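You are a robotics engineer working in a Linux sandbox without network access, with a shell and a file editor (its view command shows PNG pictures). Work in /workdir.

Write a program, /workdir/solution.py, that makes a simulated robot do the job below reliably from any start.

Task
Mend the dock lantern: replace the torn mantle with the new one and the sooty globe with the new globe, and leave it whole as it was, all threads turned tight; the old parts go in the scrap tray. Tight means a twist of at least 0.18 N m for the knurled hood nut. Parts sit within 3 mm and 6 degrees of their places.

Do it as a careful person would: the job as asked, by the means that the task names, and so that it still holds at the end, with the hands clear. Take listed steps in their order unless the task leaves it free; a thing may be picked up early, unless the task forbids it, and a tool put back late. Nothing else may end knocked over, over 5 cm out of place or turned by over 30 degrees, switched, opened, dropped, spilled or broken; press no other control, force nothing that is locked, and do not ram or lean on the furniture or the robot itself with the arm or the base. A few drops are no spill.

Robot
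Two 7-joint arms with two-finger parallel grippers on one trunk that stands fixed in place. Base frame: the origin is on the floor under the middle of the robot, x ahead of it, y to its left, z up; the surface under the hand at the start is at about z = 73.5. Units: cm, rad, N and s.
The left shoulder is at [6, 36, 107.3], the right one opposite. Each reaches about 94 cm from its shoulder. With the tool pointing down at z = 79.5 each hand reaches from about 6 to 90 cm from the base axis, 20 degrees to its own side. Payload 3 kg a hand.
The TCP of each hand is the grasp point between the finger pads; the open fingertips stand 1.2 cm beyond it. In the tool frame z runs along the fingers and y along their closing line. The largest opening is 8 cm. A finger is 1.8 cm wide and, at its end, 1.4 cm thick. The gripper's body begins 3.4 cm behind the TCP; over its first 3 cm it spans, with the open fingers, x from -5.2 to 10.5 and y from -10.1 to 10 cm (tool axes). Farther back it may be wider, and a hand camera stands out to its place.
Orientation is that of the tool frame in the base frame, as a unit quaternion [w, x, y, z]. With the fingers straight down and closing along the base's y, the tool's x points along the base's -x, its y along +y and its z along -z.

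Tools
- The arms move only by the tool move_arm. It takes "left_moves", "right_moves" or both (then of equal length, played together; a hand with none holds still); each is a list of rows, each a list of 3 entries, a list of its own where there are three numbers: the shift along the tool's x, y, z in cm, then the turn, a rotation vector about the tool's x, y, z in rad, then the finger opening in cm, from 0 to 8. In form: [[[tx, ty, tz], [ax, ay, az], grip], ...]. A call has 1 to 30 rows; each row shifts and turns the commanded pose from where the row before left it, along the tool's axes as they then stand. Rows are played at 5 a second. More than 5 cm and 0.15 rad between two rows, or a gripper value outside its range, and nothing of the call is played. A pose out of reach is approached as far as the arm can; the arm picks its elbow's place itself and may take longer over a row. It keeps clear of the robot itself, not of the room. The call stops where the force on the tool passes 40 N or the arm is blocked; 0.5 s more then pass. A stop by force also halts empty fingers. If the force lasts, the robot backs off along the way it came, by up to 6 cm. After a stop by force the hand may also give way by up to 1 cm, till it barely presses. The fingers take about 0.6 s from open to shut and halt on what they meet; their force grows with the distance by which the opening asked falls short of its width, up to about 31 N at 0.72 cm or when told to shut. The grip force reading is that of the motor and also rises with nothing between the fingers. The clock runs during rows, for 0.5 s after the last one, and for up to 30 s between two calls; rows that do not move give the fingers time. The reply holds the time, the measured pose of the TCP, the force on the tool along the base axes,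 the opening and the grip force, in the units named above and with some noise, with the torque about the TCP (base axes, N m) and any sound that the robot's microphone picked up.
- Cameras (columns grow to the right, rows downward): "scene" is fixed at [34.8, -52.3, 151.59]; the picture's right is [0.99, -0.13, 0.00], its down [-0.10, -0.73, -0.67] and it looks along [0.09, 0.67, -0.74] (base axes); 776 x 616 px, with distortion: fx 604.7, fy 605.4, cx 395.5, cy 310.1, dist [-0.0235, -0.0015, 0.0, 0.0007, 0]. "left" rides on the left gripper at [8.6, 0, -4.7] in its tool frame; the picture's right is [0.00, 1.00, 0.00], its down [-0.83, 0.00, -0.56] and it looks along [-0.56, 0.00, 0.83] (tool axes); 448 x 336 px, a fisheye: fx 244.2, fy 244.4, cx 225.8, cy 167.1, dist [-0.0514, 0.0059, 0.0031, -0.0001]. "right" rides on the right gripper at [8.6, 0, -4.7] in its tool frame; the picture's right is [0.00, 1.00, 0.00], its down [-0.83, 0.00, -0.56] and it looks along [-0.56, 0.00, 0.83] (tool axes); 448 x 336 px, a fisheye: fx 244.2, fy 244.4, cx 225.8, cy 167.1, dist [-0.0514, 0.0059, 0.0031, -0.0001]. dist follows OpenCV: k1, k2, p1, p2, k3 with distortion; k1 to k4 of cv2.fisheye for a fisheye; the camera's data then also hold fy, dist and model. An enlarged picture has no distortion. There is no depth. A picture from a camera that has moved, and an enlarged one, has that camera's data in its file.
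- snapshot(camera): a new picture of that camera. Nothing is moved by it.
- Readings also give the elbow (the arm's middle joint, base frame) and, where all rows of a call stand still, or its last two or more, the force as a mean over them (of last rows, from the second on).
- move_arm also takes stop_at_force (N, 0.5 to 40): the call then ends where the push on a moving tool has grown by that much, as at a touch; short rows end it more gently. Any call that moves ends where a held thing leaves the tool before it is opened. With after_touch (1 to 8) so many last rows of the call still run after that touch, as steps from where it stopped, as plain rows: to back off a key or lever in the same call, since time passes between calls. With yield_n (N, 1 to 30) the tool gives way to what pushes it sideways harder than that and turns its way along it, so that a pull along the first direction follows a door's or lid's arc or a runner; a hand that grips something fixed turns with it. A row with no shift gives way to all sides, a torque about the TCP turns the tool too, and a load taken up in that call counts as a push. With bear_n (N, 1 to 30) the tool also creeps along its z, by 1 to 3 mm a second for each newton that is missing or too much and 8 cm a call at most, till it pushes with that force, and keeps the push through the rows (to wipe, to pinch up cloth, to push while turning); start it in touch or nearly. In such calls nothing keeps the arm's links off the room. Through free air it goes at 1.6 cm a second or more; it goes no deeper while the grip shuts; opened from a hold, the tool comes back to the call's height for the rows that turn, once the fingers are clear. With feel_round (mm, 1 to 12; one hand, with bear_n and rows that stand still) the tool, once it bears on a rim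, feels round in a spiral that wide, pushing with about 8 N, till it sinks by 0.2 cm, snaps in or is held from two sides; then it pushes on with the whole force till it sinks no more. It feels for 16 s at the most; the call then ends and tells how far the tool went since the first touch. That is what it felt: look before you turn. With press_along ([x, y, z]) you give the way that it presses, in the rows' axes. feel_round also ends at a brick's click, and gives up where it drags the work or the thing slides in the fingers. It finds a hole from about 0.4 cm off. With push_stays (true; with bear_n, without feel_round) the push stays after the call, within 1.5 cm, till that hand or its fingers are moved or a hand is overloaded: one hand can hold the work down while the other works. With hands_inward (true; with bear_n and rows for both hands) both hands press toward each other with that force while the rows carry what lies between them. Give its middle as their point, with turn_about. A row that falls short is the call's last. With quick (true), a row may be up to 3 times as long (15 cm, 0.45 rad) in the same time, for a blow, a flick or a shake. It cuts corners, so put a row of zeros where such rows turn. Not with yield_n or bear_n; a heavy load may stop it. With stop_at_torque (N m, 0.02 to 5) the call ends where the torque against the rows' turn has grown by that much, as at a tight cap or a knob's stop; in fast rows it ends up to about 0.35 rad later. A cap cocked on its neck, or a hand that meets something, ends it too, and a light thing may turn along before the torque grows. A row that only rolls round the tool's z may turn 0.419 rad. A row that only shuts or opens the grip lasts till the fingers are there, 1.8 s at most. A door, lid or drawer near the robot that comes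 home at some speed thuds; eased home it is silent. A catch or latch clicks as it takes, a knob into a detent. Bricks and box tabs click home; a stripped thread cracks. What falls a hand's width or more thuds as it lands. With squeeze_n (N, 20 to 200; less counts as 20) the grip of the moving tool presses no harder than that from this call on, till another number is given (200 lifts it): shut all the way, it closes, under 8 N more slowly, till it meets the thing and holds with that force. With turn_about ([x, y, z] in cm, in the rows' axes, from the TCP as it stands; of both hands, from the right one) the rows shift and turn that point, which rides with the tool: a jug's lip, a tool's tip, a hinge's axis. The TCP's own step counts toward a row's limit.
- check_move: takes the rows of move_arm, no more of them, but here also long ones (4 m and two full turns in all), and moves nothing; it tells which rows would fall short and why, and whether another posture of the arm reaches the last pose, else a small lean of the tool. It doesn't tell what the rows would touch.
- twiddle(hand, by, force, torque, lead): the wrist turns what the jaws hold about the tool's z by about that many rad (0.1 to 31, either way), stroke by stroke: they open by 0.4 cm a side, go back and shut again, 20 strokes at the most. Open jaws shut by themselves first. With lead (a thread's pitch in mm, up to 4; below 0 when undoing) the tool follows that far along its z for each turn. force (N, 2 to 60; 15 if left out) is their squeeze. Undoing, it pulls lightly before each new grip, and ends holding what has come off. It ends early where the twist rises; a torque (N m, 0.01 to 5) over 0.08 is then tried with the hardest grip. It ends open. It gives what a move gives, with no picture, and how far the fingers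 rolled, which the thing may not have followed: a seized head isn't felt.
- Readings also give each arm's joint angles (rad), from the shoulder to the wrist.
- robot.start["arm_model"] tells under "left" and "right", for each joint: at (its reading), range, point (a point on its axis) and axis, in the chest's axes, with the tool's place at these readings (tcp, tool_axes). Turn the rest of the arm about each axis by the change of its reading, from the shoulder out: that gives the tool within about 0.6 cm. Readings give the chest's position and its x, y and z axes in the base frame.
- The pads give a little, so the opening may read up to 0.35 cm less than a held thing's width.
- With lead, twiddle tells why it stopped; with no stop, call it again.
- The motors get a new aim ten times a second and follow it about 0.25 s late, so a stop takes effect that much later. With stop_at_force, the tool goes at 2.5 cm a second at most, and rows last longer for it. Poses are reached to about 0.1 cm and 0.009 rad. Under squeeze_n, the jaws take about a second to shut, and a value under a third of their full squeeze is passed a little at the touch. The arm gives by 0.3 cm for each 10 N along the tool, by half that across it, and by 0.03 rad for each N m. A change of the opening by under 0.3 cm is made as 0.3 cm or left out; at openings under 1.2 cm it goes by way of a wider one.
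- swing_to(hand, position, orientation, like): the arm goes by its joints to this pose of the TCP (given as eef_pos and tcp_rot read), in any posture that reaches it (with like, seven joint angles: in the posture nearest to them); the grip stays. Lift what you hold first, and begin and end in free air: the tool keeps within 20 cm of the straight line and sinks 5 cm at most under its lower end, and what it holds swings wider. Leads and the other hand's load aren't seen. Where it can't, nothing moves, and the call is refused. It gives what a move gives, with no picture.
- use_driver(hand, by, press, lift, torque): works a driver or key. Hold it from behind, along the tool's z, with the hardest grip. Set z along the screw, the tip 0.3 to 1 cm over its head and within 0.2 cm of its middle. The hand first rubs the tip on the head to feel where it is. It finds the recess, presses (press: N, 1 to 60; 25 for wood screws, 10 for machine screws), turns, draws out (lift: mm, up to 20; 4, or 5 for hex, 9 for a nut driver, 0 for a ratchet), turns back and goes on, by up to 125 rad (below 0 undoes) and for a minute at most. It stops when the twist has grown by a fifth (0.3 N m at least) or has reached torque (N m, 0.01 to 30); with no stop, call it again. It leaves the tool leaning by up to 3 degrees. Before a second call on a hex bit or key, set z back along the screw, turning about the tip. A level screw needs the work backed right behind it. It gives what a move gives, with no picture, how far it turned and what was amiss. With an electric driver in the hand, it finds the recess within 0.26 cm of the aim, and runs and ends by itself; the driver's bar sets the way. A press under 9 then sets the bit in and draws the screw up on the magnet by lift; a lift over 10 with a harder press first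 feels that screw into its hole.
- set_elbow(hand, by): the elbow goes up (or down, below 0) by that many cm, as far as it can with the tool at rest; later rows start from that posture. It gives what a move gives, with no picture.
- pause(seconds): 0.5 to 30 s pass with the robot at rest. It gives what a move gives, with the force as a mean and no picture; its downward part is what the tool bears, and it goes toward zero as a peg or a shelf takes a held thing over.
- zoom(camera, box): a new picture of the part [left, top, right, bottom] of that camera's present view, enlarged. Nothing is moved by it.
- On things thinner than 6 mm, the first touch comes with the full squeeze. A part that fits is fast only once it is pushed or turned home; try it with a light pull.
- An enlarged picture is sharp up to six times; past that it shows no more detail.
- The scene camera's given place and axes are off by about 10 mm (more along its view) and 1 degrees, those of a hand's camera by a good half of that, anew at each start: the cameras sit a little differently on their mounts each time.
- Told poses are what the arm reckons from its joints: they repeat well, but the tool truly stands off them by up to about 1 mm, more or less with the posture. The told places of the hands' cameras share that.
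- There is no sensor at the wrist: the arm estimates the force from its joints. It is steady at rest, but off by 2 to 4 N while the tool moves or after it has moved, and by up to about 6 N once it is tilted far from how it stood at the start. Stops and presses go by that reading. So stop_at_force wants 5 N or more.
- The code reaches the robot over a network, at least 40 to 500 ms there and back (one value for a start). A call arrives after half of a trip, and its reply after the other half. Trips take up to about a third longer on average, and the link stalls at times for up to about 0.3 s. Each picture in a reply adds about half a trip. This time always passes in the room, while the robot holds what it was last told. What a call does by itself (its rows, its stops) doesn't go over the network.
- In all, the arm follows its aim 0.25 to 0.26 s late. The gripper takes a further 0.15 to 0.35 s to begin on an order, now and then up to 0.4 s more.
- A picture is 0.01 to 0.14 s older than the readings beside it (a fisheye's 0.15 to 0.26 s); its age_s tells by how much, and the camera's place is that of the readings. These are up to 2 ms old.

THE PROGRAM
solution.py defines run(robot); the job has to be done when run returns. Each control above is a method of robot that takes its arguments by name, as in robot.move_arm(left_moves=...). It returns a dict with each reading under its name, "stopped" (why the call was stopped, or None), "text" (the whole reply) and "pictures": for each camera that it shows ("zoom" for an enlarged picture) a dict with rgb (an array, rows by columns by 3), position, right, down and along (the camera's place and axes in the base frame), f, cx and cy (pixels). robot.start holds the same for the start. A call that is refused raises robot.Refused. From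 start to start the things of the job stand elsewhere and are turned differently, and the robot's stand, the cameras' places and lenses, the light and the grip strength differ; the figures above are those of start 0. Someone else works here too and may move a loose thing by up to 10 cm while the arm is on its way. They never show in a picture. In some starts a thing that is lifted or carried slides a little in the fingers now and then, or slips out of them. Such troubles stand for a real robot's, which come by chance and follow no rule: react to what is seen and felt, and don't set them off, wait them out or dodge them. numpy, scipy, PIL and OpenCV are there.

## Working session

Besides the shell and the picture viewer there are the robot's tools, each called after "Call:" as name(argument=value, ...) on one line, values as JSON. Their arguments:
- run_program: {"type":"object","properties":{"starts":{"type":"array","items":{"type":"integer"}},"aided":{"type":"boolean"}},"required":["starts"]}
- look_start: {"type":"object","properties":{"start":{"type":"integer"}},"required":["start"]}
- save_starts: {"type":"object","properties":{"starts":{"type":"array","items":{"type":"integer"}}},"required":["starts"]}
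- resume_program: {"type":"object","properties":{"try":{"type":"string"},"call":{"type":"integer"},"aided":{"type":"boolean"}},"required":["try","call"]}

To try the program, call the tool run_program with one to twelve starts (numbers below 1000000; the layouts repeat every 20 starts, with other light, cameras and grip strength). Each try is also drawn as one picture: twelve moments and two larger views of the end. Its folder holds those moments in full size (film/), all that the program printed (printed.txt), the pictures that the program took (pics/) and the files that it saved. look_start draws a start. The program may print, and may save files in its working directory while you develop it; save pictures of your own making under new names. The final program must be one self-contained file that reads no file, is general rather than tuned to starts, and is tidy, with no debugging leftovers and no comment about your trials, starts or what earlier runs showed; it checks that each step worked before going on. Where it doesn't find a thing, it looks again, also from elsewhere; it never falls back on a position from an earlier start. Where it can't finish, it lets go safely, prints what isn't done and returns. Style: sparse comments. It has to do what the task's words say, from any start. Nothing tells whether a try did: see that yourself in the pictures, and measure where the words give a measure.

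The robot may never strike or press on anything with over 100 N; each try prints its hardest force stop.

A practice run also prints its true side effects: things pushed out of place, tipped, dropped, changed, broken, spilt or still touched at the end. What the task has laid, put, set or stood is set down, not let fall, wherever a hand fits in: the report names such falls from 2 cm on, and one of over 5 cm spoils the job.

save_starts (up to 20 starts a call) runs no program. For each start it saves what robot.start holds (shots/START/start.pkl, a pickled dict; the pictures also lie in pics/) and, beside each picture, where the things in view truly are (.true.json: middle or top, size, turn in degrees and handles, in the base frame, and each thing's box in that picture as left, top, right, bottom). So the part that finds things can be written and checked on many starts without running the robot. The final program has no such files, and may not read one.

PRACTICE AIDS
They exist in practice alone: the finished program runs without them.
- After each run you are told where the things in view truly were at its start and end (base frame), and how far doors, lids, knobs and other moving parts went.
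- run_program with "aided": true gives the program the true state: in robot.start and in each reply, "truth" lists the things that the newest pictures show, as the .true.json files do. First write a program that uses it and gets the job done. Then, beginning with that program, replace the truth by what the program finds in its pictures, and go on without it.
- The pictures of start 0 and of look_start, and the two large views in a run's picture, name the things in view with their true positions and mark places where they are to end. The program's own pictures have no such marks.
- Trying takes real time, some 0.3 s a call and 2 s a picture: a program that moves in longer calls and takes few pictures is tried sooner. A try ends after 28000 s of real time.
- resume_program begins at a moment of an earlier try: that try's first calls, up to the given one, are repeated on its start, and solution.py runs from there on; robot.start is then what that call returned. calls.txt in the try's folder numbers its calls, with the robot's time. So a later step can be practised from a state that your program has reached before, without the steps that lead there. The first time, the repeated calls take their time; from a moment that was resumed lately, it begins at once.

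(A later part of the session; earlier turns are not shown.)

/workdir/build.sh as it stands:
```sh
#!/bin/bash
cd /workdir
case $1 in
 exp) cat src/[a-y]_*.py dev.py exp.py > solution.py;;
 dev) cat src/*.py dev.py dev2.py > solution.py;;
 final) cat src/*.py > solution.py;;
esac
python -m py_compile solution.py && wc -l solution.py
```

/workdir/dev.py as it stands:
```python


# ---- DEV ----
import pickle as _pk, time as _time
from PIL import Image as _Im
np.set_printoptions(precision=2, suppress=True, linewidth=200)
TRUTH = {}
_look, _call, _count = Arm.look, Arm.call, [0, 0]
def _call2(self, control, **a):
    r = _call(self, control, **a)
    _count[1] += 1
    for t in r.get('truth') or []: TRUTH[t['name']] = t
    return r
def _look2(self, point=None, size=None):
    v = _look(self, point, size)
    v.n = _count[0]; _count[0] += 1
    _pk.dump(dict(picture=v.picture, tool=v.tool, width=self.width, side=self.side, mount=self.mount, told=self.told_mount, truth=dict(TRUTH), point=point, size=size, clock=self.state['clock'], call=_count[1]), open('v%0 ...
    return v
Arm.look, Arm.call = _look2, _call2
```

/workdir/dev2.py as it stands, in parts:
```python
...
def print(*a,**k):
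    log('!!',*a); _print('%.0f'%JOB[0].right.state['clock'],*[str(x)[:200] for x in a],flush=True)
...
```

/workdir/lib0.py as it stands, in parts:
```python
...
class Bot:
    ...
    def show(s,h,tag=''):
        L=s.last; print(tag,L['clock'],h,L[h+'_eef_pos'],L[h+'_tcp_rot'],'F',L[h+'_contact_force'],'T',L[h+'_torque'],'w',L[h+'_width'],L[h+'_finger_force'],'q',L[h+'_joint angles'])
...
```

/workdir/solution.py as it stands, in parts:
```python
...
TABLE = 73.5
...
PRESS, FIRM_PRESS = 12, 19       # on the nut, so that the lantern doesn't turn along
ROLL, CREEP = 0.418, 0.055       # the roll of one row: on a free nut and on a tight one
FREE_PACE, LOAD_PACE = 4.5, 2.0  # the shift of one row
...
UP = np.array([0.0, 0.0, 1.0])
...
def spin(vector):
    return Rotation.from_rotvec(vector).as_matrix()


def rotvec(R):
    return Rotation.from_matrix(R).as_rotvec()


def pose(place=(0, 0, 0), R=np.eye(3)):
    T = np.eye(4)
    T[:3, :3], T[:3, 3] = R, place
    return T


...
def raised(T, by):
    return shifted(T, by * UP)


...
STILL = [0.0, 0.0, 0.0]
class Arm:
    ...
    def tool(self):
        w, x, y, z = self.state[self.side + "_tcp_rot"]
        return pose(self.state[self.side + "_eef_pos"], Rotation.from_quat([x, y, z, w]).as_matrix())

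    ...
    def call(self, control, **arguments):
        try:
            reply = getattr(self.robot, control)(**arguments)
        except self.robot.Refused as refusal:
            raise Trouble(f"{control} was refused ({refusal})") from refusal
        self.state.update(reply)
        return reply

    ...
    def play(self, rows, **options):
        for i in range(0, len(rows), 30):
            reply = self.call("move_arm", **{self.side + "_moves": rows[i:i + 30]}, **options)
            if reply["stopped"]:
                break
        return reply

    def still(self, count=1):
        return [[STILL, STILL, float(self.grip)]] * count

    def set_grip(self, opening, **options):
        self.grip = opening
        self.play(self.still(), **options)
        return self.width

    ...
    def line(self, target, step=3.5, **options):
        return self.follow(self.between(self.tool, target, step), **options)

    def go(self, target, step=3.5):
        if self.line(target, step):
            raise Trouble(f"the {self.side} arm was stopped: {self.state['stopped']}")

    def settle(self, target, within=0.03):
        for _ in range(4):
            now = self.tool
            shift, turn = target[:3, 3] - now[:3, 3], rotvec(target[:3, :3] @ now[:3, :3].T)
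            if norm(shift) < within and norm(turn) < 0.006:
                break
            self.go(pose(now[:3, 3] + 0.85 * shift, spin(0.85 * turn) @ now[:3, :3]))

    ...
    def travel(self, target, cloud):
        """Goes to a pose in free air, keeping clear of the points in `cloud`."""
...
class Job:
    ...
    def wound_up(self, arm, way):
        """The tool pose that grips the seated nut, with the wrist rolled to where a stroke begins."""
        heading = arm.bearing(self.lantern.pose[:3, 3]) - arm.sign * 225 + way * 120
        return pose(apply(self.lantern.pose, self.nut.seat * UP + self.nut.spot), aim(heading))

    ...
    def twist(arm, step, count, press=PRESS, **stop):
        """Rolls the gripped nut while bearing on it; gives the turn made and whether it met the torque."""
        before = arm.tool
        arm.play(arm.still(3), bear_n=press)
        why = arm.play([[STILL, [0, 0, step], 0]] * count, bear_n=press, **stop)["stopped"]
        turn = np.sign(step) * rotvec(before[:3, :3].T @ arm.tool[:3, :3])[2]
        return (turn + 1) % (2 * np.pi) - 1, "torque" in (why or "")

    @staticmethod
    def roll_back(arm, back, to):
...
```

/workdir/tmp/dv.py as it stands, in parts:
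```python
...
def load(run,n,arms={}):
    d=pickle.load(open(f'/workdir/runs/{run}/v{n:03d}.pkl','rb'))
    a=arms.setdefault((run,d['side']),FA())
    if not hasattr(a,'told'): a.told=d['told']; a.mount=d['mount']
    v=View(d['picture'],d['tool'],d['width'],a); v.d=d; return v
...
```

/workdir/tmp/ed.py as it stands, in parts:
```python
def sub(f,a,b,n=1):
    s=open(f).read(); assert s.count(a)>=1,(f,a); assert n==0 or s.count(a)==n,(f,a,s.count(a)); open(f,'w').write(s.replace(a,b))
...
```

```bash
cd /workdir && cat mkresume.py; sed -n 440,500p solution.py; grep -n "class Job" -A48 solution.py; cat tmp/ed.py; tail -32 runs/049_start308/calls.txt | awk '{printf "%s; ", $0}'
```

```text
"""usage: mkresume.py RUN STATECALL [expfile]: builds solution.py that resumes with the saved state"""
import sys,pickle,base64,glob,os,numpy as np
run,call=sys.argv[1],int(sys.argv[2])
d=f'runs/{run}'
if os.path.exists(d+'/start.pkl'): st=pickle.load(open(d+'/start.pkl','rb'))
else: st=pickle.load(open(f"shots/{int(run.split('start')[1])}/start.pkl",'rb'))
st={k:v for k,v in st.items() if k not in('truth','text')}
st['pictures']={k:{a:(None if a=='rgb' else b) for a,b in p.items()} for k,p in st['pictures'].items()}
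state=pickle.load(open(d+'/state%03d.pkl'%call,'rb'))
blob=base64.b64encode(pickle.dumps((st,state))).decode()
src=''.join(open(f).read() for f in sorted(glob.glob('src/*.py'))+['dev.py','dev2.py'])
src+='''
import base64 as _b64
_ST,_STATE=_pk.loads(_b64.b64decode(%r))
class _Proxy:
    def __init__(s,r): s._r=r; s.start=_ST
    def __getattr__(s,n): return getattr(s._r,n)
def restore(robot):
    for p in _ST['pictures'].values(): p['rgb']=np.zeros((336,448,3),np.uint8)
    job=Job(_Proxy(robot)); JOB[0]=job
    job.right.state.update(robot.start)
    for t in job.things:
        t.pose,seen=_STATE['poses'][t.name]
        if seen is not None: t.last_seen=seen
    job.stack[:]=[p for n in _STATE['stack'] for p in job.parts if p.name==n]
    for a in (job.left,job.right): a.mount,a.told_mount=_STATE['arms'][a.side]
    job.depth=THREAD*(_STATE['step']<2)
    _count[1]=%d
    return job
def run(robot):
    job=restore(robot)
    job.work(job.steps()[_STATE['step']:])
'''%(blob,call)
if len(sys.argv)>3: src+=open(sys.argv[3]).read()
open('solution.py','w').write(src)
compile(src,'s','exec'); print('ok')

class Trouble(Exception):
    """A step did not work out."""


class Lost(Trouble):
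    """A part is out of sight or out of reach."""


# Spheres that cover the hand: tool x, y, z and radius.
HAND = np.array([(0, y, z, r) for y in np.linspace(-8.4, 8.4, 9) for z, r in ((-5.3, 2.2), (-8.5, 3.0))]
                + [(-3.8, 0, -5.9, 1.9), (-3.8, 0, -7.8, 1.9), (9.6, 0, -6.7, 2.1), (7, 0, -8, 1.2), (4.5, 0, -9, 1.2),
                   (0, 0, -14, 5.2), (0, 6.5, -14, 3.2), (0, -6.5, -14, 3.2), (0, 0, -20, 6.0), (0, 0, -26, 6.5)])
STILL = [0.0, 0.0, 0.0]


class Arm:
    def __init__(self, robot, side, state):
        self.robot, self.side, self.state = robot, side, state
        self.sign = 1 if side == "left" else -1
        model = robot.start["arm_model"][side]
        chest = pose(state["chest position"], np.array(state["chest axes"]).T)
        self.zero, self.limits = np.array(model["at"]), np.array(model["range"]).T
        self.pivots, self.axes = apply(chest, model["point"]), unit(np.array(model["axis"]) @ chest[:3, :3].T)
        self.home = chest @ pose(model["tcp"], spin(rotvec(np.array(model["tool_axes"]).T)))
        camera = robot.start["pictures"][side]
        self.told_mount = inverse(self.home) @ pose(camera["position"], self.camera_axes(camera))
        self.mount = self.told_mount
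        self.grip, self.load, self.pace = 8.0, np.zeros((0, 3)), FREE_PACE
        self.missed = []  # tool poses at which something went wrong

    @staticmethod
    def camera_axes(picture):
        return spin(rotvec(np.c_[picture["right"], picture["down"], picture["along"]]))

    @property
    def tool(self):
        w, x, y, z = self.state[self.side + "_tcp_rot"]
        return pose(self.state[self.side + "_eef_pos"], Rotation.from_quat([x, y, z, w]).as_matrix())

    @property
    def joints(self):
        return np.array(self.state[self.side + "_joint angles"])

    @property
    def width(self):
        return self.state[self.side + "_width"]

    def bearing(self, point):
        """The direction of a point from the shoulder, in degrees."""
        return np.degrees(np.arctan2(*(point - self.pivots[0])[1::-1]))

    def call(self, control, **arguments):
        try:
            reply = getattr(self.robot, control)(**arguments)
        except self.robot.Refused as refusal:
            raise Trouble(f"{control} was refused ({refusal})") from refusal
        self.state.update(reply)
        return reply

    # kinematics, for many postures at once
850:class Job:
851-    def __init__(self, robot):
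852-        state = dict(robot.start)
853-        self.right, self.left = Arm(robot, "right", state), Arm(robot, "left", state)
854-        self.nut = Part("hood nut", NUT, "busy", 21.1, 1.3, (0, 0, 1.6), (0,), (2.7, 4.2), (0, 90, 180))
855-        self.hood = Part("hood", HOOD, "red", 16.9, 1.5, (0, 0, 3.5), (0,), (4.7, 6.4), (0, 180))
856-        self.head = Part("burner head", HEAD, "busy", 15.7, 6.7, (0, 0, 2.25), (40, 46), (3.0, 3.7), (0, 58, 90, 180))
857-        self.old_mantle, self.new_mantle = mantle("torn mantle", "grey"), mantle("new mantle", "white")
858-        self.old_globe, self.new_globe = globe("sooty globe"), globe("new globe")
859-        self.stack = [self.old_mantle, self.old_globe, self.head, self.hood, self.nut]
860-        self.parts = self.stack + [self.new_mantle, self.new_globe]
861-        self.cap = Turned(*HOOD.lifted(self.hood.seat), *NUT.lifted(self.nut.seat))
862-        self.lantern = Thing("lantern", BODY)
863-        self.tray, self.board = Thing("scrap tray", TRAY, "grey"), Thing("spares board", BOARD, "grey")
864-        self.leaflet = Thing("leaflet", LEAFLET, "grey")
865-        self.things = [self.lantern, self.tray, self.board, self.leaflet] + self.parts
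866-        self.tight = False
867-
868-    # the room as known
869-
870-    def known(self, *but):
871-        return [t for t in self.things if t.pose is not None and t.hold is None and t not in but]
872-
873-    def cloud(self, *but):
874-        return cKDTree(np.vstack([np.zeros((1, 3))] + [t.points() for t in self.known(*but)]))
875-
876-    def set_lantern(self, T):
877-        self.lantern.pose = T
878-        for part in self.stack:
879-            part.pose = raised(T, part.seat)
880-
881-    def floor(self, place):
882-        for thing, half, top in ((self.tray, (10, 7.5), TRAY_FLOOR), (self.board, (10, 6), BOARD_TOP)):
883-            if thing.pose is not None and np.all(np.abs(apply(inverse(thing.pose), place)[:2]) < half):
884-                return TABLE + top
885-        return TABLE
886-
887-    def within(self, places):
888-        """How far places lie inside the area that the things of the job span, with the table behind the tray."""
889-        foot = self.lantern.pose[:2, 3]
890-        marks = [t.points()[:, :2] for t in (self.tray, self.board, self.leaflet) if t.pose is not None]
891-        marks += [foot, foot + [8, 25], self.tray.points()[:, :2] + [28, 0]]
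892-        hull = cv2.convexHull(np.vstack(marks).astype(np.float32))
893-        return np.array([cv2.pointPolygonTest(hull, (float(p[0]), float(p[1])), True) for p in places])
894-
895-    def on_lantern(self, part):
896-        return apart(part.pose, self.lantern.pose) < 5 and part.pose[2, 3] > TABLE + 8
897-
898-    def off_lantern(self, part):
def sub(f,a,b,n=1):
    s=open(f).read(); assert s.count(a)>=1,(f,a); assert n==0 or s.count(a)==n,(f,a,s.count(a)); open(f,'w').write(s.replace(a,b))
def cut(f,a,b,new):
    s=open(f).read(); i=s.index(a); j=s.index(b,i); open(f,'w').write(s[:i]+new+s[j:])
A,B,C,Y,Z=['/workdir/src/'+x+'.py' for x in('a_geom','b_see','c_arm','y_things','z_job')]
485 802.6 s move_arm; 486 803.8 s move_arm; 487 804.9 s move_arm; 488 808.0 s move_arm; 489 809.2 s move_arm; 490 811.8 s move_arm; 491 814.0 s move_arm; 492 815.0 s move_arm; 493 816.1 s move_arm; 494 817.0 s move_arm; 495 818.0 s move_arm; 496 819.1 s move_arm; 497 820.3 s move_arm; 498 822.2 s move_arm; 499 823.4 s move_arm; 500 825.9 s move_arm; 501 827.5 s move_arm; 502 828.4 s move_arm; 503 829.4 s move_arm; 504 830.4 s move_arm; 505 831.3 s move_arm; 506 832.5 s move_arm; 507 833.6 s move_arm; 508 834.5 s move_arm; 509 835.7 s move_arm; 510 838.2 s move_arm; 511 839.8 s move_arm; 512 841.6 s move_arm; 513 842.7 s move_arm; 514 842.8 s zoom; 515 843.3 s zoom; 516 848.7 s move_arm; 
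```

```bash
cd /workdir && cat > tmp/torque_probe.py <<'EOF'


def run(robot):
    import pickle
    class P:
        def __init__(s, r):
            s._r = r
            s.start = pickle.load(open('/workdir/shots/8/start.pkl', 'rb'))
        def __getattr__(s, n):
            return getattr(s._r, n)
    job = Job(P(robot))
    arm = job.right
    arm.state.update(robot.start)
    def truth():
        T = {t['name']: t for t in robot.snapshot(camera='scene')['truth']}
        T.update({t['name']: t for t in robot.snapshot(camera='right')['truth']})
        return T
    job.lantern.pose = pose([56.87, 5.22, TABLE])
    g = job.wound_up(arm, 1)
    g = pose(g[:3, 3], g[:3, :3] @ spin(1.5 * UP))
    arm.grip = 4.2
    arm.travel(raised(g, 6), cKDTree(np.zeros((1, 3))))
    arm.go(raised(g, 2)); arm.line(g, 0.5, stop_at_force=8); arm.settle(g, 0.04)
    arm.call('pause', seconds=1); print('free', arm.state['right_torque'])
    arm.set_grip(0, squeeze_n=200)
    for way in (1, -1):
        for i in range(9):
            arm.play(arm.still(2) + [[STILL, [0, 0, way * 0.012 * (i > 0)], 0]] + arm.still(4), bear_n=14)
            s = dict(arm.state); T = truth()
            n, l = T['knurled hood nut'], T['dock lantern']
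            print(way, i, 'Tz', s['right_torque'][2], 'Fz', s['right_contact_force'][2], 'z', s['right_eef_pos'][2], 'nut', n['yaw'], 'lantern', l['yaw'])
        arm.set_grip(4.2); arm.settle(g, 0.04); arm.call('pause', seconds=1); print('free', arm.state['right_torque']); arm.set_grip(0)
    arm.set_grip(4.2); arm.go(raised(arm.tool, 8))
EOF
ls shots | head -30 | tr '\n' ' '; python - <<'EOF'
import pickle,base64
st=pickle.load(open('/workdir/shots/8/start.pkl','rb'))
print(st['chest position'])
st={k:v for k,v in st.items() if k not in('truth','text')}
st['pictures']={k:{a:(None if a=='rgb' else b) for a,b in p.items()} for k,p in st['pictures'].items()}
blob=base64.b64encode(pickle.dumps(st)).decode()
p=open('/workdir/tmp/torque_probe.py').read().replace("pickle.load(open('/workdir/shots/8/start.pkl', 'rb'))","pickle.loads(__import__('base64').b64decode(%r))"%blob)
open('/workdir/solution.py','w').write(open('/workdir/tmp/final_049.py').read()+p)
EOF
```

```text
0 1 10 11 12 13 14 15 16 17 18 19 2 3 4 5 6 7 8 9 [-0.0, -0.01, 107.29]
```

Call:
resume_program(try="049_start308", call=516, aided=true)

```text
start 308: the program ran to its end; ended at 920 s after 79 calls; force stops 0; side effects: none; picture: runs/056_start308/film.png
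truly, at the start (base frame, cm): dock lantern middle [56.8, 5.1, 84.7], turned -97.0 degrees; new mantle middle [57.7, 27.1, 77.2], turned -72.0 degrees; new globe middle [66.3, 43.4, 78.4], turned 7.0 degrees; lantern hood middle [56.8, 5.0, 92.5], turned -97.0 degrees; knurled hood nut middle [56.8, 5.0, 95.7], turned -97.0 degrees; sooty globe middle [56.8, 5.0, 87.2], turned -97.0 degrees; dock scrap top [64.9, -22.1, 73.9], turned -120.0 degrees; scrap tray middle [64.9, -22.1, 75.0], turned -120.0 degrees; lantern spares board middle [63.2, 33.9, 74.9], turned -108.0 degrees
truly, at the end (base frame, cm): dock lantern middle [56.9, 5.3, 84.7], turned -99.0 degrees; new mantle middle [56.9, 5.2, 86.0], turned -75.0 degrees; new globe middle [56.9, 5.3, 87.2], turned -16.0 degrees; lantern hood middle [56.9, 5.2, 92.5], turned -170.0 degrees; knurled hood nut middle [56.9, 5.2, 95.7], turned 66.0 degrees; torn mantle middle [66.7, -18.5, 76.7], turned 4.0 degrees; sooty globe middle [62.3, -25.8, 77.9], turned -106.0 degrees; dock scrap top [64.9, -22.1, 73.9], turned -120.0 degrees; scrap tray middle [64.9, -22.1, 75.0], turned -120.0 degrees; lantern spares board middle [63.2, 33.9, 74.9], turned -108.0 degrees; lantern leaflet middle [94.6, 8.5, 86.8], turned -76.0 degrees
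free [0.2, 0.11, 0.14]
1 0 Tz 0.12 Fz 14.8 z 96.23 nut 65.0 lantern -100.0
1 1 Tz 0.22 Fz 14.5 z 96.23 nut 65.0 lantern -100.0
1 2 Tz 0.24 Fz 14.3 z 96.21 nut 65.0 lantern -100.0
1 3 Tz 0.22 Fz 12.7 z 96.2 nut 65.0 lantern -100.0
1 4 Tz 0.14 Fz 12.8 z 96.2 nut 65.0 lantern -100.0
1 5 Tz 0.12 Fz 14.5 z 96.21 nut 65.0 lantern -100.0
1 6 Tz 0.0 Fz 15.2 z 96.18 nut 65.0 lantern -100.0
1 7 Tz 0.02 Fz 14.6 z 96.16 nut 65.0 lantern -100.0
1 8 Tz -0.02 Fz 15.7 z 96.13 nut 65.0 lantern -100.0
free [-0.01, -0.03, -0.08]
-1 0 Tz -0.1 Fz 14.5 z 96.16 nut 65.0 lantern -100.0
-1 1 Tz -0.23 Fz 13.2 z 96.15 nut 65.0 lantern -100.0
-1 2 Tz -0.15 Fz 12.7 z 96.13 nut 65.0 lantern -100.0
-1 3 Tz -0.14 Fz 12.9 z 96.11 nut 65.0 lantern -99.0
-1 4 Tz -0.11 Fz 13.1 z 96.09 nut 66.0 lantern -99.0
-1 5 Tz -0.08 Fz 12.9 z 96.07 nut 66.0 lantern -99.0
-1 6 Tz -0.02 Fz 12.9 z 96.05 nut 66.0 lantern -99.0
-1 7 Tz -0.09 Fz 12.7 z 96.04 nut 66.0 lantern -99.0
-1 8 Tz -0.08 Fz 14.8 z 96.02 nut 66.0 lantern -99.0
free [0.1, 0.08, 0.07]
```

```bash
cd /workdir && cp solution.py tmp/probe_308.py && cp tmp/final_049.py solution.py && cat runs/056_start308/printed.txt
```

```text
free [0.2, 0.11, 0.14]
1 0 Tz 0.12 Fz 14.8 z 96.23 nut 65.0 lantern -100.0
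1 1 Tz 0.22 Fz 14.5 z 96.23 nut 65.0 lantern -100.0
1 2 Tz 0.24 Fz 14.3 z 96.21 nut 65.0 lantern -100.0
1 3 Tz 0.22 Fz 12.7 z 96.2 nut 65.0 lantern -100.0
1 4 Tz 0.14 Fz 12.8 z 96.2 nut 65.0 lantern -100.0
1 5 Tz 0.12 Fz 14.5 z 96.21 nut 65.0 lantern -100.0
1 6 Tz 0.0 Fz 15.2 z 96.18 nut 65.0 lantern -100.0
1 7 Tz 0.02 Fz 14.6 z 96.16 nut 65.0 lantern -100.0
1 8 Tz -0.02 Fz 15.7 z 96.13 nut 65.0 lantern -100.0
free [-0.01, -0.03, -0.08]
-1 0 Tz -0.1 Fz 14.5 z 96.16 nut 65.0 lantern -100.0
-1 1 Tz -0.23 Fz 13.2 z 96.15 nut 65.0 lantern -100.0
-1 2 Tz -0.15 Fz 12.7 z 96.13 nut 65.0 lantern -100.0
-1 3 Tz -0.14 Fz 12.9 z 96.11 nut 65.0 lantern -99.0
-1 4 Tz -0.11 Fz 13.1 z 96.09 nut 66.0 lantern -99.0
-1 5 Tz -0.08 Fz 12.9 z 96.07 nut 66.0 lantern -99.0
-1 6 Tz -0.02 Fz 12.9 z 96.05 nut 66.0 lantern -99.0
-1 7 Tz -0.09 Fz 12.7 z 96.04 nut 66.0 lantern -99.0
-1 8 Tz -0.08 Fz 14.8 z 96.02 nut 66.0 lantern -99.0
free [0.1, 0.08, 0.07]
```

```bash
cd /workdir && python - <<'EOF'
s=open('tmp/probe_308.py').read()
i=s.index("    for way in (1, -1):\n        for i in range(9)"); j=s.index("    arm.set_grip(4.2); arm.go(raised(arm.tool, 8))")
s=s[:i]+'''    def show(tag):
        s = dict(arm.state); T = truth()
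        n, l = T['knurled hood nut'], T['dock lantern']
        print(tag, 'Tz', s['right_torque'][2], 'Fz', s['right_contact_force'][2], 'z', s['right_eef_pos'][2], 'nut', n['yaw'], n['centre'], 'lantern', l['yaw'], 'rel', n['yaw'] - l['yaw'], s['stopped'])
    for way, press in ((1, 12), (1, 19), (-1, 12), (-1, 19)):
        show('before')
        arm.play(arm.still(3), bear_n=press); show('borne')
        for i in range(3):
            arm.play([[STILL, [0, 0, way * 0.04], 0]] * 4, bear_n=press); show('%d %d %d' % (way, press, i))
        arm.play([[[0, 0, -0.03 * press], STILL, 0]] + arm.still(2)); show('eased')
        arm.set_grip(4.2); show('opened'); arm.go(raised(arm.tool, 0.4)); arm.settle(g, 0.04); arm.set_grip(0)
'''+s[j:]
open('solution.py','w').write(s)
EOF
```

```text
(no output)
```

Call:
resume_program(try="049_start308", call=516, aided=true)

```text
start 308: the program ran to its end; ended at 927 s after 111 calls; force stops 0; side effects: none; picture: runs/057_start308/film.png
truly, at the start (base frame, cm): dock lantern middle [56.8, 5.1, 84.7], turned -97.0 degrees; new mantle middle [57.7, 27.1, 77.2], turned -72.0 degrees; new globe middle [66.3, 43.4, 78.4], turned 7.0 degrees; lantern hood middle [56.8, 5.0, 92.5], turned -97.0 degrees; knurled hood nut middle [56.8, 5.0, 95.7], turned -97.0 degrees; sooty globe middle [56.8, 5.0, 87.2], turned -97.0 degrees; dock scrap top [64.9, -22.1, 73.9], turned -120.0 degrees; scrap tray middle [64.9, -22.1, 75.0], turned -120.0 degrees; lantern spares board middle [63.2, 33.9, 74.9], turned -108.0 degrees
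truly, at the end (base frame, cm): dock lantern middle [56.7, 5.6, 84.7], turned -102.0 degrees; new mantle middle [56.8, 5.5, 86.0], turned -77.0 degrees; new globe middle [56.7, 5.6, 87.2], turned -19.0 degrees; lantern hood middle [56.7, 5.6, 92.5], turned -171.0 degrees; knurled hood nut middle [56.7, 5.6, 95.7], turned 66.0 degrees; torn mantle middle [66.7, -18.5, 76.7], turned 4.0 degrees; sooty globe middle [62.3, -25.8, 77.9], turned -106.0 degrees; dock scrap top [64.9, -22.1, 73.9], turned -120.0 degrees; scrap tray middle [64.9, -22.1, 75.0], turned -120.0 degrees; lantern spares board middle [63.2, 33.9, 74.9], turned -108.0 degrees; lantern leaflet middle [94.6, 8.5, 86.8], turned -76.0 degrees
free [0.16, 0.08, 0.07]
before Tz -0.01 Fz 0.8 z 96.22 nut 65.0 [56.9, 5.2, 95.7] lantern -100.0 rel 165.0 None
borne Tz -0.01 Fz 12.6 z 96.22 nut 65.0 [56.9, 5.2, 95.7] lantern -100.0 rel 165.0 None
1 12 0 Tz 0.33 Fz 12.0 z 96.19 nut 65.0 [56.9, 5.2, 95.7] lantern -100.0 rel 165.0 None
1 12 1 Tz 0.33 Fz 9.8 z 96.12 nut 64.0 [56.9, 5.3, 95.7] lantern -100.0 rel 164.0 None
1 12 2 Tz 0.24 Fz 10.6 z 95.96 nut 64.0 [56.9, 5.3, 95.7] lantern -100.0 rel 164.0 None
eased Tz 0.27 Fz 4.2 z 95.96 nut 64.0 [56.9, 5.3, 95.7] lantern -100.0 rel 164.0 None
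opened Tz 0.11 Fz -0.7 z 95.95 nut 64.0 [56.9, 5.3, 95.7] lantern -100.0 rel 164.0 None
before Tz -0.1 Fz 0.0 z 96.19 nut 64.0 [56.9, 5.3, 95.7] lantern -100.0 rel 164.0 None
borne Tz -0.11 Fz 20.4 z 96.19 nut 64.0 [56.9, 5.3, 95.7] lantern -100.0 rel 164.0 None
1 19 0 Tz 0.34 Fz 16.2 z 95.85 nut 64.0 [56.9, 5.3, 95.7] lantern -100.0 rel 164.0 None
1 19 1 Tz 0.59 Fz 17.6 z 95.84 nut 58.0 [56.9, 5.4, 95.7] lantern -102.0 rel 160.0 None
1 19 2 Tz 0.64 Fz 20.0 z 95.84 nut 54.0 [56.9, 5.5, 95.7] lantern -103.0 rel 157.0 None
eased Tz 0.57 Fz 10.4 z 95.84 nut 54.0 [56.9, 5.5, 95.7] lantern -104.0 rel 158.0 None
opened Tz 0.05 Fz 1.3 z 95.83 nut 54.0 [56.9, 5.5, 95.7] lantern -104.0 rel 158.0 None
before Tz -0.02 Fz -1.7 z 96.23 nut 54.0 [56.8, 5.5, 95.7] lantern -104.0 rel 158.0 None
borne Tz 0.02 Fz 12.9 z 96.21 nut 54.0 [56.9, 5.5, 95.7] lantern -104.0 rel 158.0 None
-1 12 0 Tz -0.06 Fz 11.6 z 96.1 nut 54.0 [56.9, 5.5, 95.7] lantern -104.0 rel 158.0 None
-1 12 1 Tz -0.15 Fz 9.9 z 95.95 nut 54.0 [56.9, 5.5, 95.7] lantern -104.0 rel 158.0 None
-1 12 2 Tz -0.21 Fz 10.1 z 95.86 nut 56.0 [56.8, 5.6, 95.7] lantern -102.0 rel 158.0 None
eased Tz 0.02 Fz 4.0 z 95.87 nut 56.0 [56.7, 5.5, 95.7] lantern -102.0 rel 158.0 None
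opened Tz 0.1 Fz -1.2 z 95.86 nut 56.0 [56.7, 5.6, 95.7] lantern -102.0 rel 158.0 None
before Tz 0.0 Fz -1.1 z 96.21 nut 56.0 [56.7, 5.6, 95.7] lantern -102.0 rel 158.0 None
borne Tz -0.01 Fz 19.9 z 96.21 nut 56.0 [56.7, 5.6, 95.7] lantern -102.0 rel 158.0 None
-1 19 0 Tz 0.06 Fz 16.8 z 95.86 nut 56.0 [56.7, 5.6, 95.7] lantern -102.0 rel 158.0 None
-1 19 1 Tz -0.28 Fz 16.7 z 95.84 nut 59.0 [56.7, 5.6, 95.7] lantern -102.0 rel 161.0 None
-1 19 2 Tz -0.59 Fz 19.6 z 95.84 nut 66.0 [56.7, 5.6, 95.7] lantern -102.0 rel 168.0 None
eased Tz -0.37 Fz 8.6 z 95.84 nut 66.0 [56.7, 5.6, 95.7] lantern -102.0 rel 168.0 None
opened Tz -0.05 Fz -0.6 z 95.84 nut 66.0 [56.7, 5.6, 95.7] lantern -102.0 rel 168.0 None
```

```bash
cd /workdir && cp solution.py tmp/probe_308b.py && cp tmp/final_049.py solution.py
```

```text
(no output)
```

```bash
cd /workdir && cp -r src tmp/src_049 && python - <<'EOF'
exec(open('tmp/ed.py').read())
sub(A,"ROLL, CREEP =","GIVE = 0.03                      # how far the arm gives along the tool for each newton\nROLL, CREEP =")
sub(Z,'''        turn = np.sign(step) * rotvec(before[:3, :3].T @ arm.tool[:3, :3])[2]
''','''        turn = np.sign(step) * rotvec(before[:3, :3].T @ arm.tool[:3, :3])[2]
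        if press > PRESS and not why:  # a firm stroke ends with the fingertips pressed on the hood
            arm.play([[[0, 0, -GIVE * press], STILL, 0]] + arm.still())
''')
EOF
./build.sh final && diff solution.py tmp/final_049.py; awk 'length>120' solution.py | wc -l
```

```text
1516 solution.py
16d15
< GIVE = 0.03                      # how far the arm gives along the tool for each newton
1336,1337d1334
<         if press > PRESS and not why:  # a firm stroke ends with the fingertips pressed on the hood
<             arm.play([[[0, 0, -GIVE * press], STILL, 0]] + arm.still())
0
```

Call:
run_program(starts=[412,413,414,415,416,417,418,419,420,421,422,423])

```text
start 412: the program ran to its end; ended at 1103 s after 540 calls; force stops 0; side effects: none; picture: runs/058_start412/film.png
truly, at the start (base frame, cm): dock lantern middle [52.0, 9.3, 84.7], turned -104.0 degrees; new mantle middle [47.2, 30.0, 75.0], turned 114.0 degrees; new globe middle [61.0, 42.1, 78.4], turned -50.0 degrees; lantern hood middle [52.0, 9.2, 92.5], turned -104.0 degrees; knurled hood nut middle [52.0, 9.2, 95.7], turned -104.0 degrees; sooty globe middle [52.0, 9.2, 87.2], turned -104.0 degrees; dock scrap top [61.0, -15.5, 73.9], turned -113.0 degrees; scrap tray middle [61.0, -15.5, 75.0], turned -113.0 degrees; lantern spares board middle [57.9, 37.9, 74.9], turned -71.0 degrees
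truly, at the end (base frame, cm): dock lantern middle [52.1, 9.4, 84.7], turned -106.0 degrees; new mantle middle [52.0, 9.3, 86.0], turned 84.0 degrees; new globe middle [52.1, 9.5, 87.2], turned -64.0 degrees; lantern hood middle [52.0, 9.4, 92.5], turned 135.0 degrees; knurled hood nut middle [52.1, 9.4, 95.7], turned -138.0 degrees; torn mantle middle [62.4, -11.6, 76.7], turned -34.0 degrees; sooty globe middle [59.1, -19.5, 77.9], turned -55.0 degrees; dock scrap top [61.0, -15.5, 73.9], turned -113.0 degrees
Trying again, as the burner head did not come up in the fingers.
Trying again, as the burner head did not come up in the fingers.
The lantern is mended.

start 413: the program ran to its end; ended at 860 s after 505 calls; force stops 0; side effects: none; picture: runs/058_start413/film.png
truly, at the start (base frame, cm): dock lantern middle [41.7, -10.2, 84.7], turned -92.0 degrees; new mantle middle [50.5, 16.8, 77.2], turned -118.0 degrees; new globe middle [44.4, 29.6, 78.2], turned 34.0 degrees; lantern hood middle [41.7, -10.2, 92.5], turned -92.0 degrees; knurled hood nut middle [41.7, -10.2, 95.7], turned -92.0 degrees; sooty globe middle [41.7, -10.2, 87.2], turned -92.0 degrees; dock scrap top [53.9, -33.1, 73.9], turned -89.0 degrees; scrap tray middle [53.9, -33.1, 75.0], turned -89.0 degrees; lantern spares board middle [52.5, 26.1, 74.9], turned -83.0 degrees; lantern leaflet middle [84.5, 4.4, 86.8], turned -103.0 degrees
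truly, at the end (base frame, cm): dock lantern middle [41.8, -9.9, 84.7], turned -95.0 degrees; new mantle middle [41.7, -10.0, 86.0], turned -170.0 degrees; new globe middle [41.8, -10.0, 87.2], turned -41.0 degrees; lantern hood middle [41.8, -10.0, 92.5], turned -57.0 degrees; knurled hood nut middle [41.8, -10.0, 95.7], turned 65.0 degrees; torn mantle middle [54.1, -28.9, 76.7], turned -93.0 degrees; sooty globe middle [53.7, -37.4, 77.9], turned -44.0 degrees; dock scrap top [53.9, -33.1, 73.9], turned -89.0 degrees; scrap tray middle [53.9, -33.1, 75.0], turned -89.0 degrees
The lantern is mended.

start 414: the program ran to its end; ended at 1062 s after 506 calls; force stops 0; side effects: none; picture: runs/058_start414/film.png
truly, at the start (base frame, cm): dock lantern middle [37.0, -5.7, 84.7], turned -71.0 degrees; new mantle middle [48.3, 24.5, 77.2], turned 156.0 degrees; new globe middle [38.9, 23.5, 78.4], turned -55.0 degrees; lantern hood middle [37.1, -5.8, 92.5], turned -71.0 degrees; knurled hood nut middle [37.1, -5.8, 95.7], turned -71.0 degrees; sooty globe middle [37.1, -5.8, 87.2], turned -71.0 degrees; dock scrap top [44.1, -31.5, 73.9], turned -80.0 degrees; lantern leaflet middle [70.3, 1.8, 86.8], turned -88.0 degrees
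truly, at the end (base frame, cm): dock lantern middle [37.1, -5.6, 84.7], turned -71.0 degrees; new mantle middle [37.2, -5.7, 86.0], turned 123.0 degrees; new globe middle [37.2, -5.6, 87.2], turned -35.0 degrees; lantern hood middle [37.1, -5.7, 92.5], turned -105.0 degrees; knurled hood nut middle [37.1, -5.7, 95.7], turned -85.0 degrees; torn mantle middle [43.1, -27.3, 76.7], turned -52.0 degrees; sooty globe middle [44.7, -35.8, 77.9], turned -158.0 degrees; dock scrap top [44.1, -31.5, 73.9], turned -80.0 degrees; scrap tray middle [44.1, -31.5, 75.0], turned -80.0 degrees
The lantern is mended.

start 415: the program ran to its end; ended at 861 s after 504 calls; force stops 0; side effects: none; picture: runs/058_start415/film.png
truly, at the start (base frame, cm): dock lantern middle [45.8, 1.0, 84.7], turned -104.0 degrees; new mantle middle [43.7, 24.1, 75.0], turned 114.0 degrees; new globe middle [52.6, 32.8, 78.4], turned -85.0 degrees; lantern hood middle [45.8, 1.0, 92.5], turned -104.0 degrees; knurled hood nut middle [45.8, 1.0, 95.7], turned -104.0 degrees; sooty globe middle [45.8, 1.0, 87.2], turned -104.0 degrees; dock scrap top [49.0, -30.0, 73.9], turned -104.0 degrees; lantern spares board middle [58.0, 30.1, 74.9], turned -98.0 degrees; lantern leaflet middle [89.2, 8.1, 86.8], turned -85.0 degrees; scrap tray middle [49.0, -30.0, 75.0], turned -104.0 degrees
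truly, at the end (base frame, cm): dock lantern middle [45.9, 1.3, 84.7], turned -107.0 degrees; new mantle middle [45.8, 1.3, 86.0], turned 148.0 degrees; new globe middle [45.8, 1.3, 87.2], turned -98.0 degrees; lantern hood middle [45.8, 1.2, 92.5], turned -137.0 degrees; knurled hood nut middle [45.8, 1.2, 95.7], turned -112.0 degrees; torn mantle middle [49.6, -26.0, 76.7], turned -3.0 degrees; sooty globe middle [47.5, -34.2, 77.9], turned -106.0 degrees; dock scrap top [49.0, -30.0, 73.9], turned -104.0 degrees; scrap tray middle [49.0, -30.0, 75.0], turned -104.0 degrees
The lantern is mended.

start 416: the program ran to its end; ended at 930 s after 526 calls; force stops 0; side effects: none; picture: runs/058_start416/film.png
truly, at the start (base frame, cm): dock lantern middle [46.8, -0.9, 84.7], turned -87.0 degrees; new mantle middle [55.9, 23.3, 77.2], turned 96.0 degrees; new globe middle [50.9, 36.4, 78.4], turned -52.0 degrees; lantern hood middle [46.8, -1.0, 92.5], turned -87.0 degrees; knurled hood nut middle [46.8, -1.0, 95.7], turned -87.0 degrees; sooty globe middle [46.8, -1.0, 87.2], turned -87.0 degrees; dock scrap top [56.3, -25.4, 73.9], turned -57.0 degrees; scrap tray middle [56.3, -25.4, 75.0], turned -57.0 degrees; lantern spares board middle [53.1, 26.9, 74.9], turned -90.0 degrees; lantern leaflet middle [89.6, 5.6, 86.8], turned -96.0 degrees
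truly, at the end (base frame, cm): dock lantern middle [46.9, -0.7, 84.7], turned -77.0 degrees; new mantle middle [46.9, -0.8, 86.0], turned 74.0 degrees; new globe middle [47.0, -0.8, 87.2], turned -103.0 degrees; lantern hood middle [47.0, -0.8, 92.5], turned 95.0 degrees; knurled hood nut middle [46.9, -0.8, 95.7], turned -87.0 degrees; torn mantle middle [53.4, -21.8, 76.7], turned 73.0 degrees; sooty globe middle [58.6, -28.7, 77.9], turned -118.0 degrees; dock scrap top [56.3, -25.4, 73.9], turned -57.0 degrees
The lantern is mended.

start 417: the program ran to its end; ended at 842 s after 458 calls; force stops 0; side effects: none; picture: runs/058_start417/film.png
truly, at the start (base frame, cm): dock lantern middle [44.6, 3.7, 84.7], turned -81.0 degrees; new mantle middle [58.6, 20.0, 77.2], turned 101.0 degrees; new globe middle [58.3, 32.8, 78.2], turned 54.0 degrees; lantern hood middle [44.6, 3.7, 92.5], turned -81.0 degrees; knurled hood nut middle [44.6, 3.7, 95.7], turned -81.0 degrees; sooty globe middle [44.6, 3.7, 87.2], turned -81.0 degrees; dock scrap top [53.3, -27.3, 73.9], turned -57.0 degrees; lantern spares board middle [61.1, 22.0, 74.9], turned -88.0 degrees; scrap tray middle [53.3, -27.3, 75.0], turned -57.0 degrees; lantern leaflet middle [87.2, 7.3, 86.8], turned -90.0 degrees
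truly, at the end (base frame, cm): dock lantern middle [44.7, 3.9, 84.7], turned -84.0 degrees; new mantle middle [44.6, 3.9, 86.0], turned 82.0 degrees; new globe middle [44.7, 3.8, 87.2], turned 21.0 degrees; lantern hood middle [44.7, 3.9, 92.5], turned -95.0 degrees; knurled hood nut middle [44.7, 3.9, 95.7], turned -59.0 degrees; torn mantle middle [50.7, -23.9, 76.7], turned 53.0 degrees; sooty globe middle [55.1, -31.0, 77.9], turned -132.0 degrees; dock scrap top [53.3, -27.3, 73.9], turned -57.0 degrees
Trying again, as the right arm was stopped: stopped in row 1 (right hand): the held thing left the tool; the commanded pose is now the measured one.
The lantern is mended.

start 418: the program ran to its end; ended at 908 s after 484 calls; force stops 0; side effects: none; picture: runs/058_start418/film.png
truly, at the start (base frame, cm): dock lantern middle [51.9, 17.9, 84.7], turned -87.0 degrees; new mantle middle [56.2, 43.4, 77.2], turned 105.0 degrees; new globe middle [68.8, 44.4, 78.4], turned 158.0 degrees; lantern hood middle [51.9, 17.8, 92.5], turned -87.0 degrees; knurled hood nut middle [51.9, 17.8, 95.7], turned -87.0 degrees; sooty globe middle [51.9, 17.8, 87.2], turned -87.0 degrees; dock scrap top [62.8, -20.4, 73.9], turned -84.0 degrees; scrap tray middle [62.8, -20.4, 75.0], turned -84.0 degrees; lantern spares board middle [61.6, 42.5, 74.9], turned -114.0 degrees
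truly, at the end (base frame, cm): dock lantern middle [51.9, 18.2, 84.7], turned -91.0 degrees; new mantle middle [52.0, 18.1, 86.0], turned 70.0 degrees; new globe middle [52.0, 18.2, 87.2], turned 79.0 degrees; lantern hood middle [51.9, 18.2, 92.5], turned -91.0 degrees; knurled hood nut middle [51.9, 18.1, 95.7], turned 138.0 degrees; torn mantle middle [62.3, -16.0, 76.7], turned -133.0 degrees; sooty globe middle [63.3, -24.1, 77.9], turned 152.0 degrees; dock scrap top [62.8, -20.4, 73.9], turned -84.0 degrees
Trying again, as the right arm was stopped: stopped in row 28 (right hand): the held thing left the tool; the commanded pose is now the measured one.
The lantern is mended.

start 419: the program ran to its end; ended at 873 s after 467 calls; force stops 0; side effects: none; picture: runs/058_start419/film.png
truly, at the start (base frame, cm): dock lantern middle [45.4, -6.7, 84.7], turned -100.0 degrees; new mantle middle [60.9, 11.2, 77.2], turned 88.0 degrees; new globe middle [52.7, 27.3, 78.2], turned -13.0 degrees; lantern hood middle [45.4, -6.7, 92.5], turned -100.0 degrees; knurled hood nut middle [45.4, -6.7, 95.7], turned -100.0 degrees; sooty globe middle [45.4, -6.7, 87.2], turned -100.0 degrees; dock scrap top [50.6, -31.6, 73.9], turned -94.0 degrees; scrap tray middle [50.6, -31.6, 75.0], turned -94.0 degrees
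truly, at the end (base frame, cm): dock lantern middle [45.4, -6.4, 84.7], turned -102.0 degrees; new mantle middle [45.3, -6.5, 86.0], turned 65.0 degrees; new globe middle [45.4, -6.5, 87.2], turned -27.0 degrees; lantern hood middle [45.3, -6.5, 92.5], turned -173.0 degrees; knurled hood nut middle [45.4, -6.5, 95.7], turned -170.0 degrees; torn mantle middle [50.6, -27.8, 76.7], turned -105.0 degrees; sooty globe middle [50.1, -35.8, 77.9], turned -139.0 degrees; dock scrap top [50.6, -31.6, 73.9], turned -94.0 degrees; scrap tray middle [50.6, -31.6, 75.0], turned -94.0 degrees
Trying again, as the burner head is not where it was.
The lantern is mended.

start 420: the program ran to its end; ended at 834 s after 484 calls; force stops 0; side effects: none; picture: runs/058_start420/film.png
truly, at the start (base frame, cm): dock lantern middle [40.2, 14.7, 84.7], turned -100.0 degrees; new mantle middle [55.0, 41.9, 77.2], turned 49.0 degrees; new globe middle [45.4, 39.6, 78.4], turned 39.0 degrees; lantern hood middle [40.2, 14.7, 92.5], turned -100.0 degrees; knurled hood nut middle [40.2, 14.7, 95.7], turned -100.0 degrees; sooty globe middle [40.2, 14.7, 87.2], turned -100.0 degrees; dock scrap top [48.5, -11.6, 73.9], turned -65.0 degrees; scrap tray middle [48.5, -11.6, 75.0], turned -65.0 degrees; lantern spares board middle [51.2, 38.0, 74.9], turned -77.0 degrees
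truly, at the end (base frame, cm): dock lantern middle [40.2, 14.9, 84.7], turned -101.0 degrees; new mantle middle [40.3, 14.9, 86.0], turned 6.0 degrees; new globe middle [40.2, 14.9, 87.2], turned 28.0 degrees; lantern hood middle [40.2, 14.8, 92.5], turned -121.0 degrees; knurled hood nut middle [40.2, 14.8, 95.7], turned -96.0 degrees; torn mantle middle [46.3, -7.6, 76.7], turned 55.0 degrees; sooty globe middle [49.7, -15.5, 77.9], turned -129.0 degrees; dock scrap top [48.5, -11.6, 73.9], turned -65.0 degrees; lantern spares board middle [51.2, 38.0, 74.9], turned -77.0 degrees
The lantern is mended.

start 421: the program ran to its end; ended at 952 s after 512 calls; force stops 0; side effects: none; picture: runs/058_start421/film.png
truly, at the start (base frame, cm): dock lantern middle [49.7, 0.0, 84.7], turned -79.0 degrees; new mantle middle [73.3, 16.1, 75.0], turned 58.0 degrees; new globe middle [54.7, 33.9, 78.2], turned -8.0 degrees; lantern hood middle [49.8, -0.1, 92.5], turned -79.0 degrees; knurled hood nut middle [49.8, -0.1, 95.7], turned -79.0 degrees; sooty globe middle [49.8, -0.1, 87.2], turned -79.0 degrees; dock scrap top [64.4, -26.8, 73.9], turned -100.0 degrees; lantern spares board middle [61.6, 27.0, 74.9], turned -95.0 degrees
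truly, at the end (base frame, cm): dock lantern middle [49.8, 0.1, 84.7], turned -80.0 degrees; new mantle middle [49.8, 0.1, 86.0], turned 98.0 degrees; new globe middle [49.8, 0.0, 87.2], turned -8.0 degrees; lantern hood middle [49.8, 0.1, 92.5], turned 0.0 degrees; knurled hood nut middle [49.8, 0.0, 95.7], turned -38.0 degrees; torn mantle middle [65.0, -22.6, 76.7], turned 19.0 degrees; sooty globe middle [63.3, -31.0, 77.9], turned -99.0 degrees; dock scrap top [64.4, -26.8, 73.9], turned -100.0 degrees
Trying again, as the left arm was stopped: stopped in row 5 (left hand): the held thing left the tool; the commanded pose is now the measured one.
The lantern is mended.

start 422: the program ran to its end; ended at 967 s after 521 calls; force stops 0; side effects: none; picture: runs/058_start422/film.png
truly, at the start (base frame, cm): dock lantern middle [41.0, 4.5, 84.7], turned -86.0 degrees; new mantle middle [41.7, 27.5, 77.2], turned 12.0 degrees; new globe middle [45.4, 35.1, 78.4], turned 62.0 degrees; lantern hood middle [41.0, 4.4, 92.5], turned -86.0 degrees; knurled hood nut middle [41.0, 4.4, 95.7], turned -86.0 degrees; sooty globe middle [41.0, 4.4, 87.2], turned -86.0 degrees; dock scrap top [46.3, -18.8, 73.9], turned -99.0 degrees; lantern spares board middle [46.8, 32.6, 74.9], turned -116.0 degrees; lantern leaflet middle [75.7, 18.9, 86.8], turned -88.0 degrees; scrap tray middle [46.3, -18.8, 75.0], turned -99.0 degrees
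truly, at the end (base frame, cm): dock lantern middle [41.1, 4.6, 84.7], turned -88.0 degrees; new mantle middle [41.1, 4.6, 86.0], turned -15.0 degrees; new globe middle [41.1, 4.6, 87.2], turned 77.0 degrees; lantern hood middle [41.1, 4.6, 92.5], turned -133.0 degrees; knurled hood nut middle [41.1, 4.6, 95.7], turned 167.0 degrees; torn mantle middle [46.7, -14.6, 76.7], turned -32.0 degrees; sooty globe middle [45.4, -23.0, 77.9], turned -86.0 degrees; dock scrap top [46.3, -18.8, 73.9], turned -99.0 degrees; lantern spares board middle [46.8, 32.6, 74.9], turned -116.0 degrees
Trying again, as the burner head is not where it was.
Trying again, as the burner head is not where it was.
Trying again, as the burner head did not come up in the fingers.
The lantern is mended.

start 423: the program ran to its end; ended at 1199 s after 614 calls; force stops 0; side effects: none; picture: runs/058_start423/film.png
truly, at the start (base frame, cm): dock lantern middle [54.0, 11.5, 84.7], turned -90.0 degrees; new mantle middle [44.1, 27.3, 75.0], turned 100.0 degrees; new globe middle [52.6, 41.0, 78.4], turned -139.0 degrees; lantern hood middle [54.0, 11.5, 92.5], turned -90.0 degrees; knurled hood nut middle [54.0, 11.5, 95.7], turned -90.0 degrees; sooty globe middle [54.0, 11.5, 87.2], turned -90.0 degrees; dock scrap top [52.9, -14.8, 73.9], turned -79.0 degrees; lantern spares board middle [56.2, 36.4, 74.9], turned -78.0 degrees; lantern leaflet middle [88.1, 22.8, 86.8], turned -89.0 degrees; scrap tray middle [52.9, -14.8, 75.0], turned -79.0 degrees
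truly, at the end (base frame, cm): dock lantern middle [54.1, 11.8, 84.7], turned -92.0 degrees; new mantle middle [54.1, 11.8, 86.0], turned 135.0 degrees; new globe middle [54.1, 11.7, 87.2], turned -161.0 degrees; lantern hood middle [54.0, 11.7, 92.5], turned -126.0 degrees; knurled hood nut middle [54.1, 11.8, 95.7], turned -110.0 degrees; torn mantle middle [51.7, -10.5, 76.7], turned 50.0 degrees; sooty globe middle [52.4, -19.7, 77.9], turned -59.0 degrees; dock scrap top [53.0, -14.8, 73.9], turned -79.0 degrees; lantern spares board middle [56.2, 36.4, 74.9], turned -78.0 degrees
Trying again, as the burner head did not come up in the fingers.
Trying again, as the right arm was stopped: stopped in row 10 (right hand): the held thing left the tool; the commanded pose is now the measured one.
Trying again, as the right arm was stopped: stopped in row 11 (right hand): the held thing left the tool; the commanded pose is now the measured one.
Trying again, as the hood nut did not come up in the fingers.
The lantern is mended.
```

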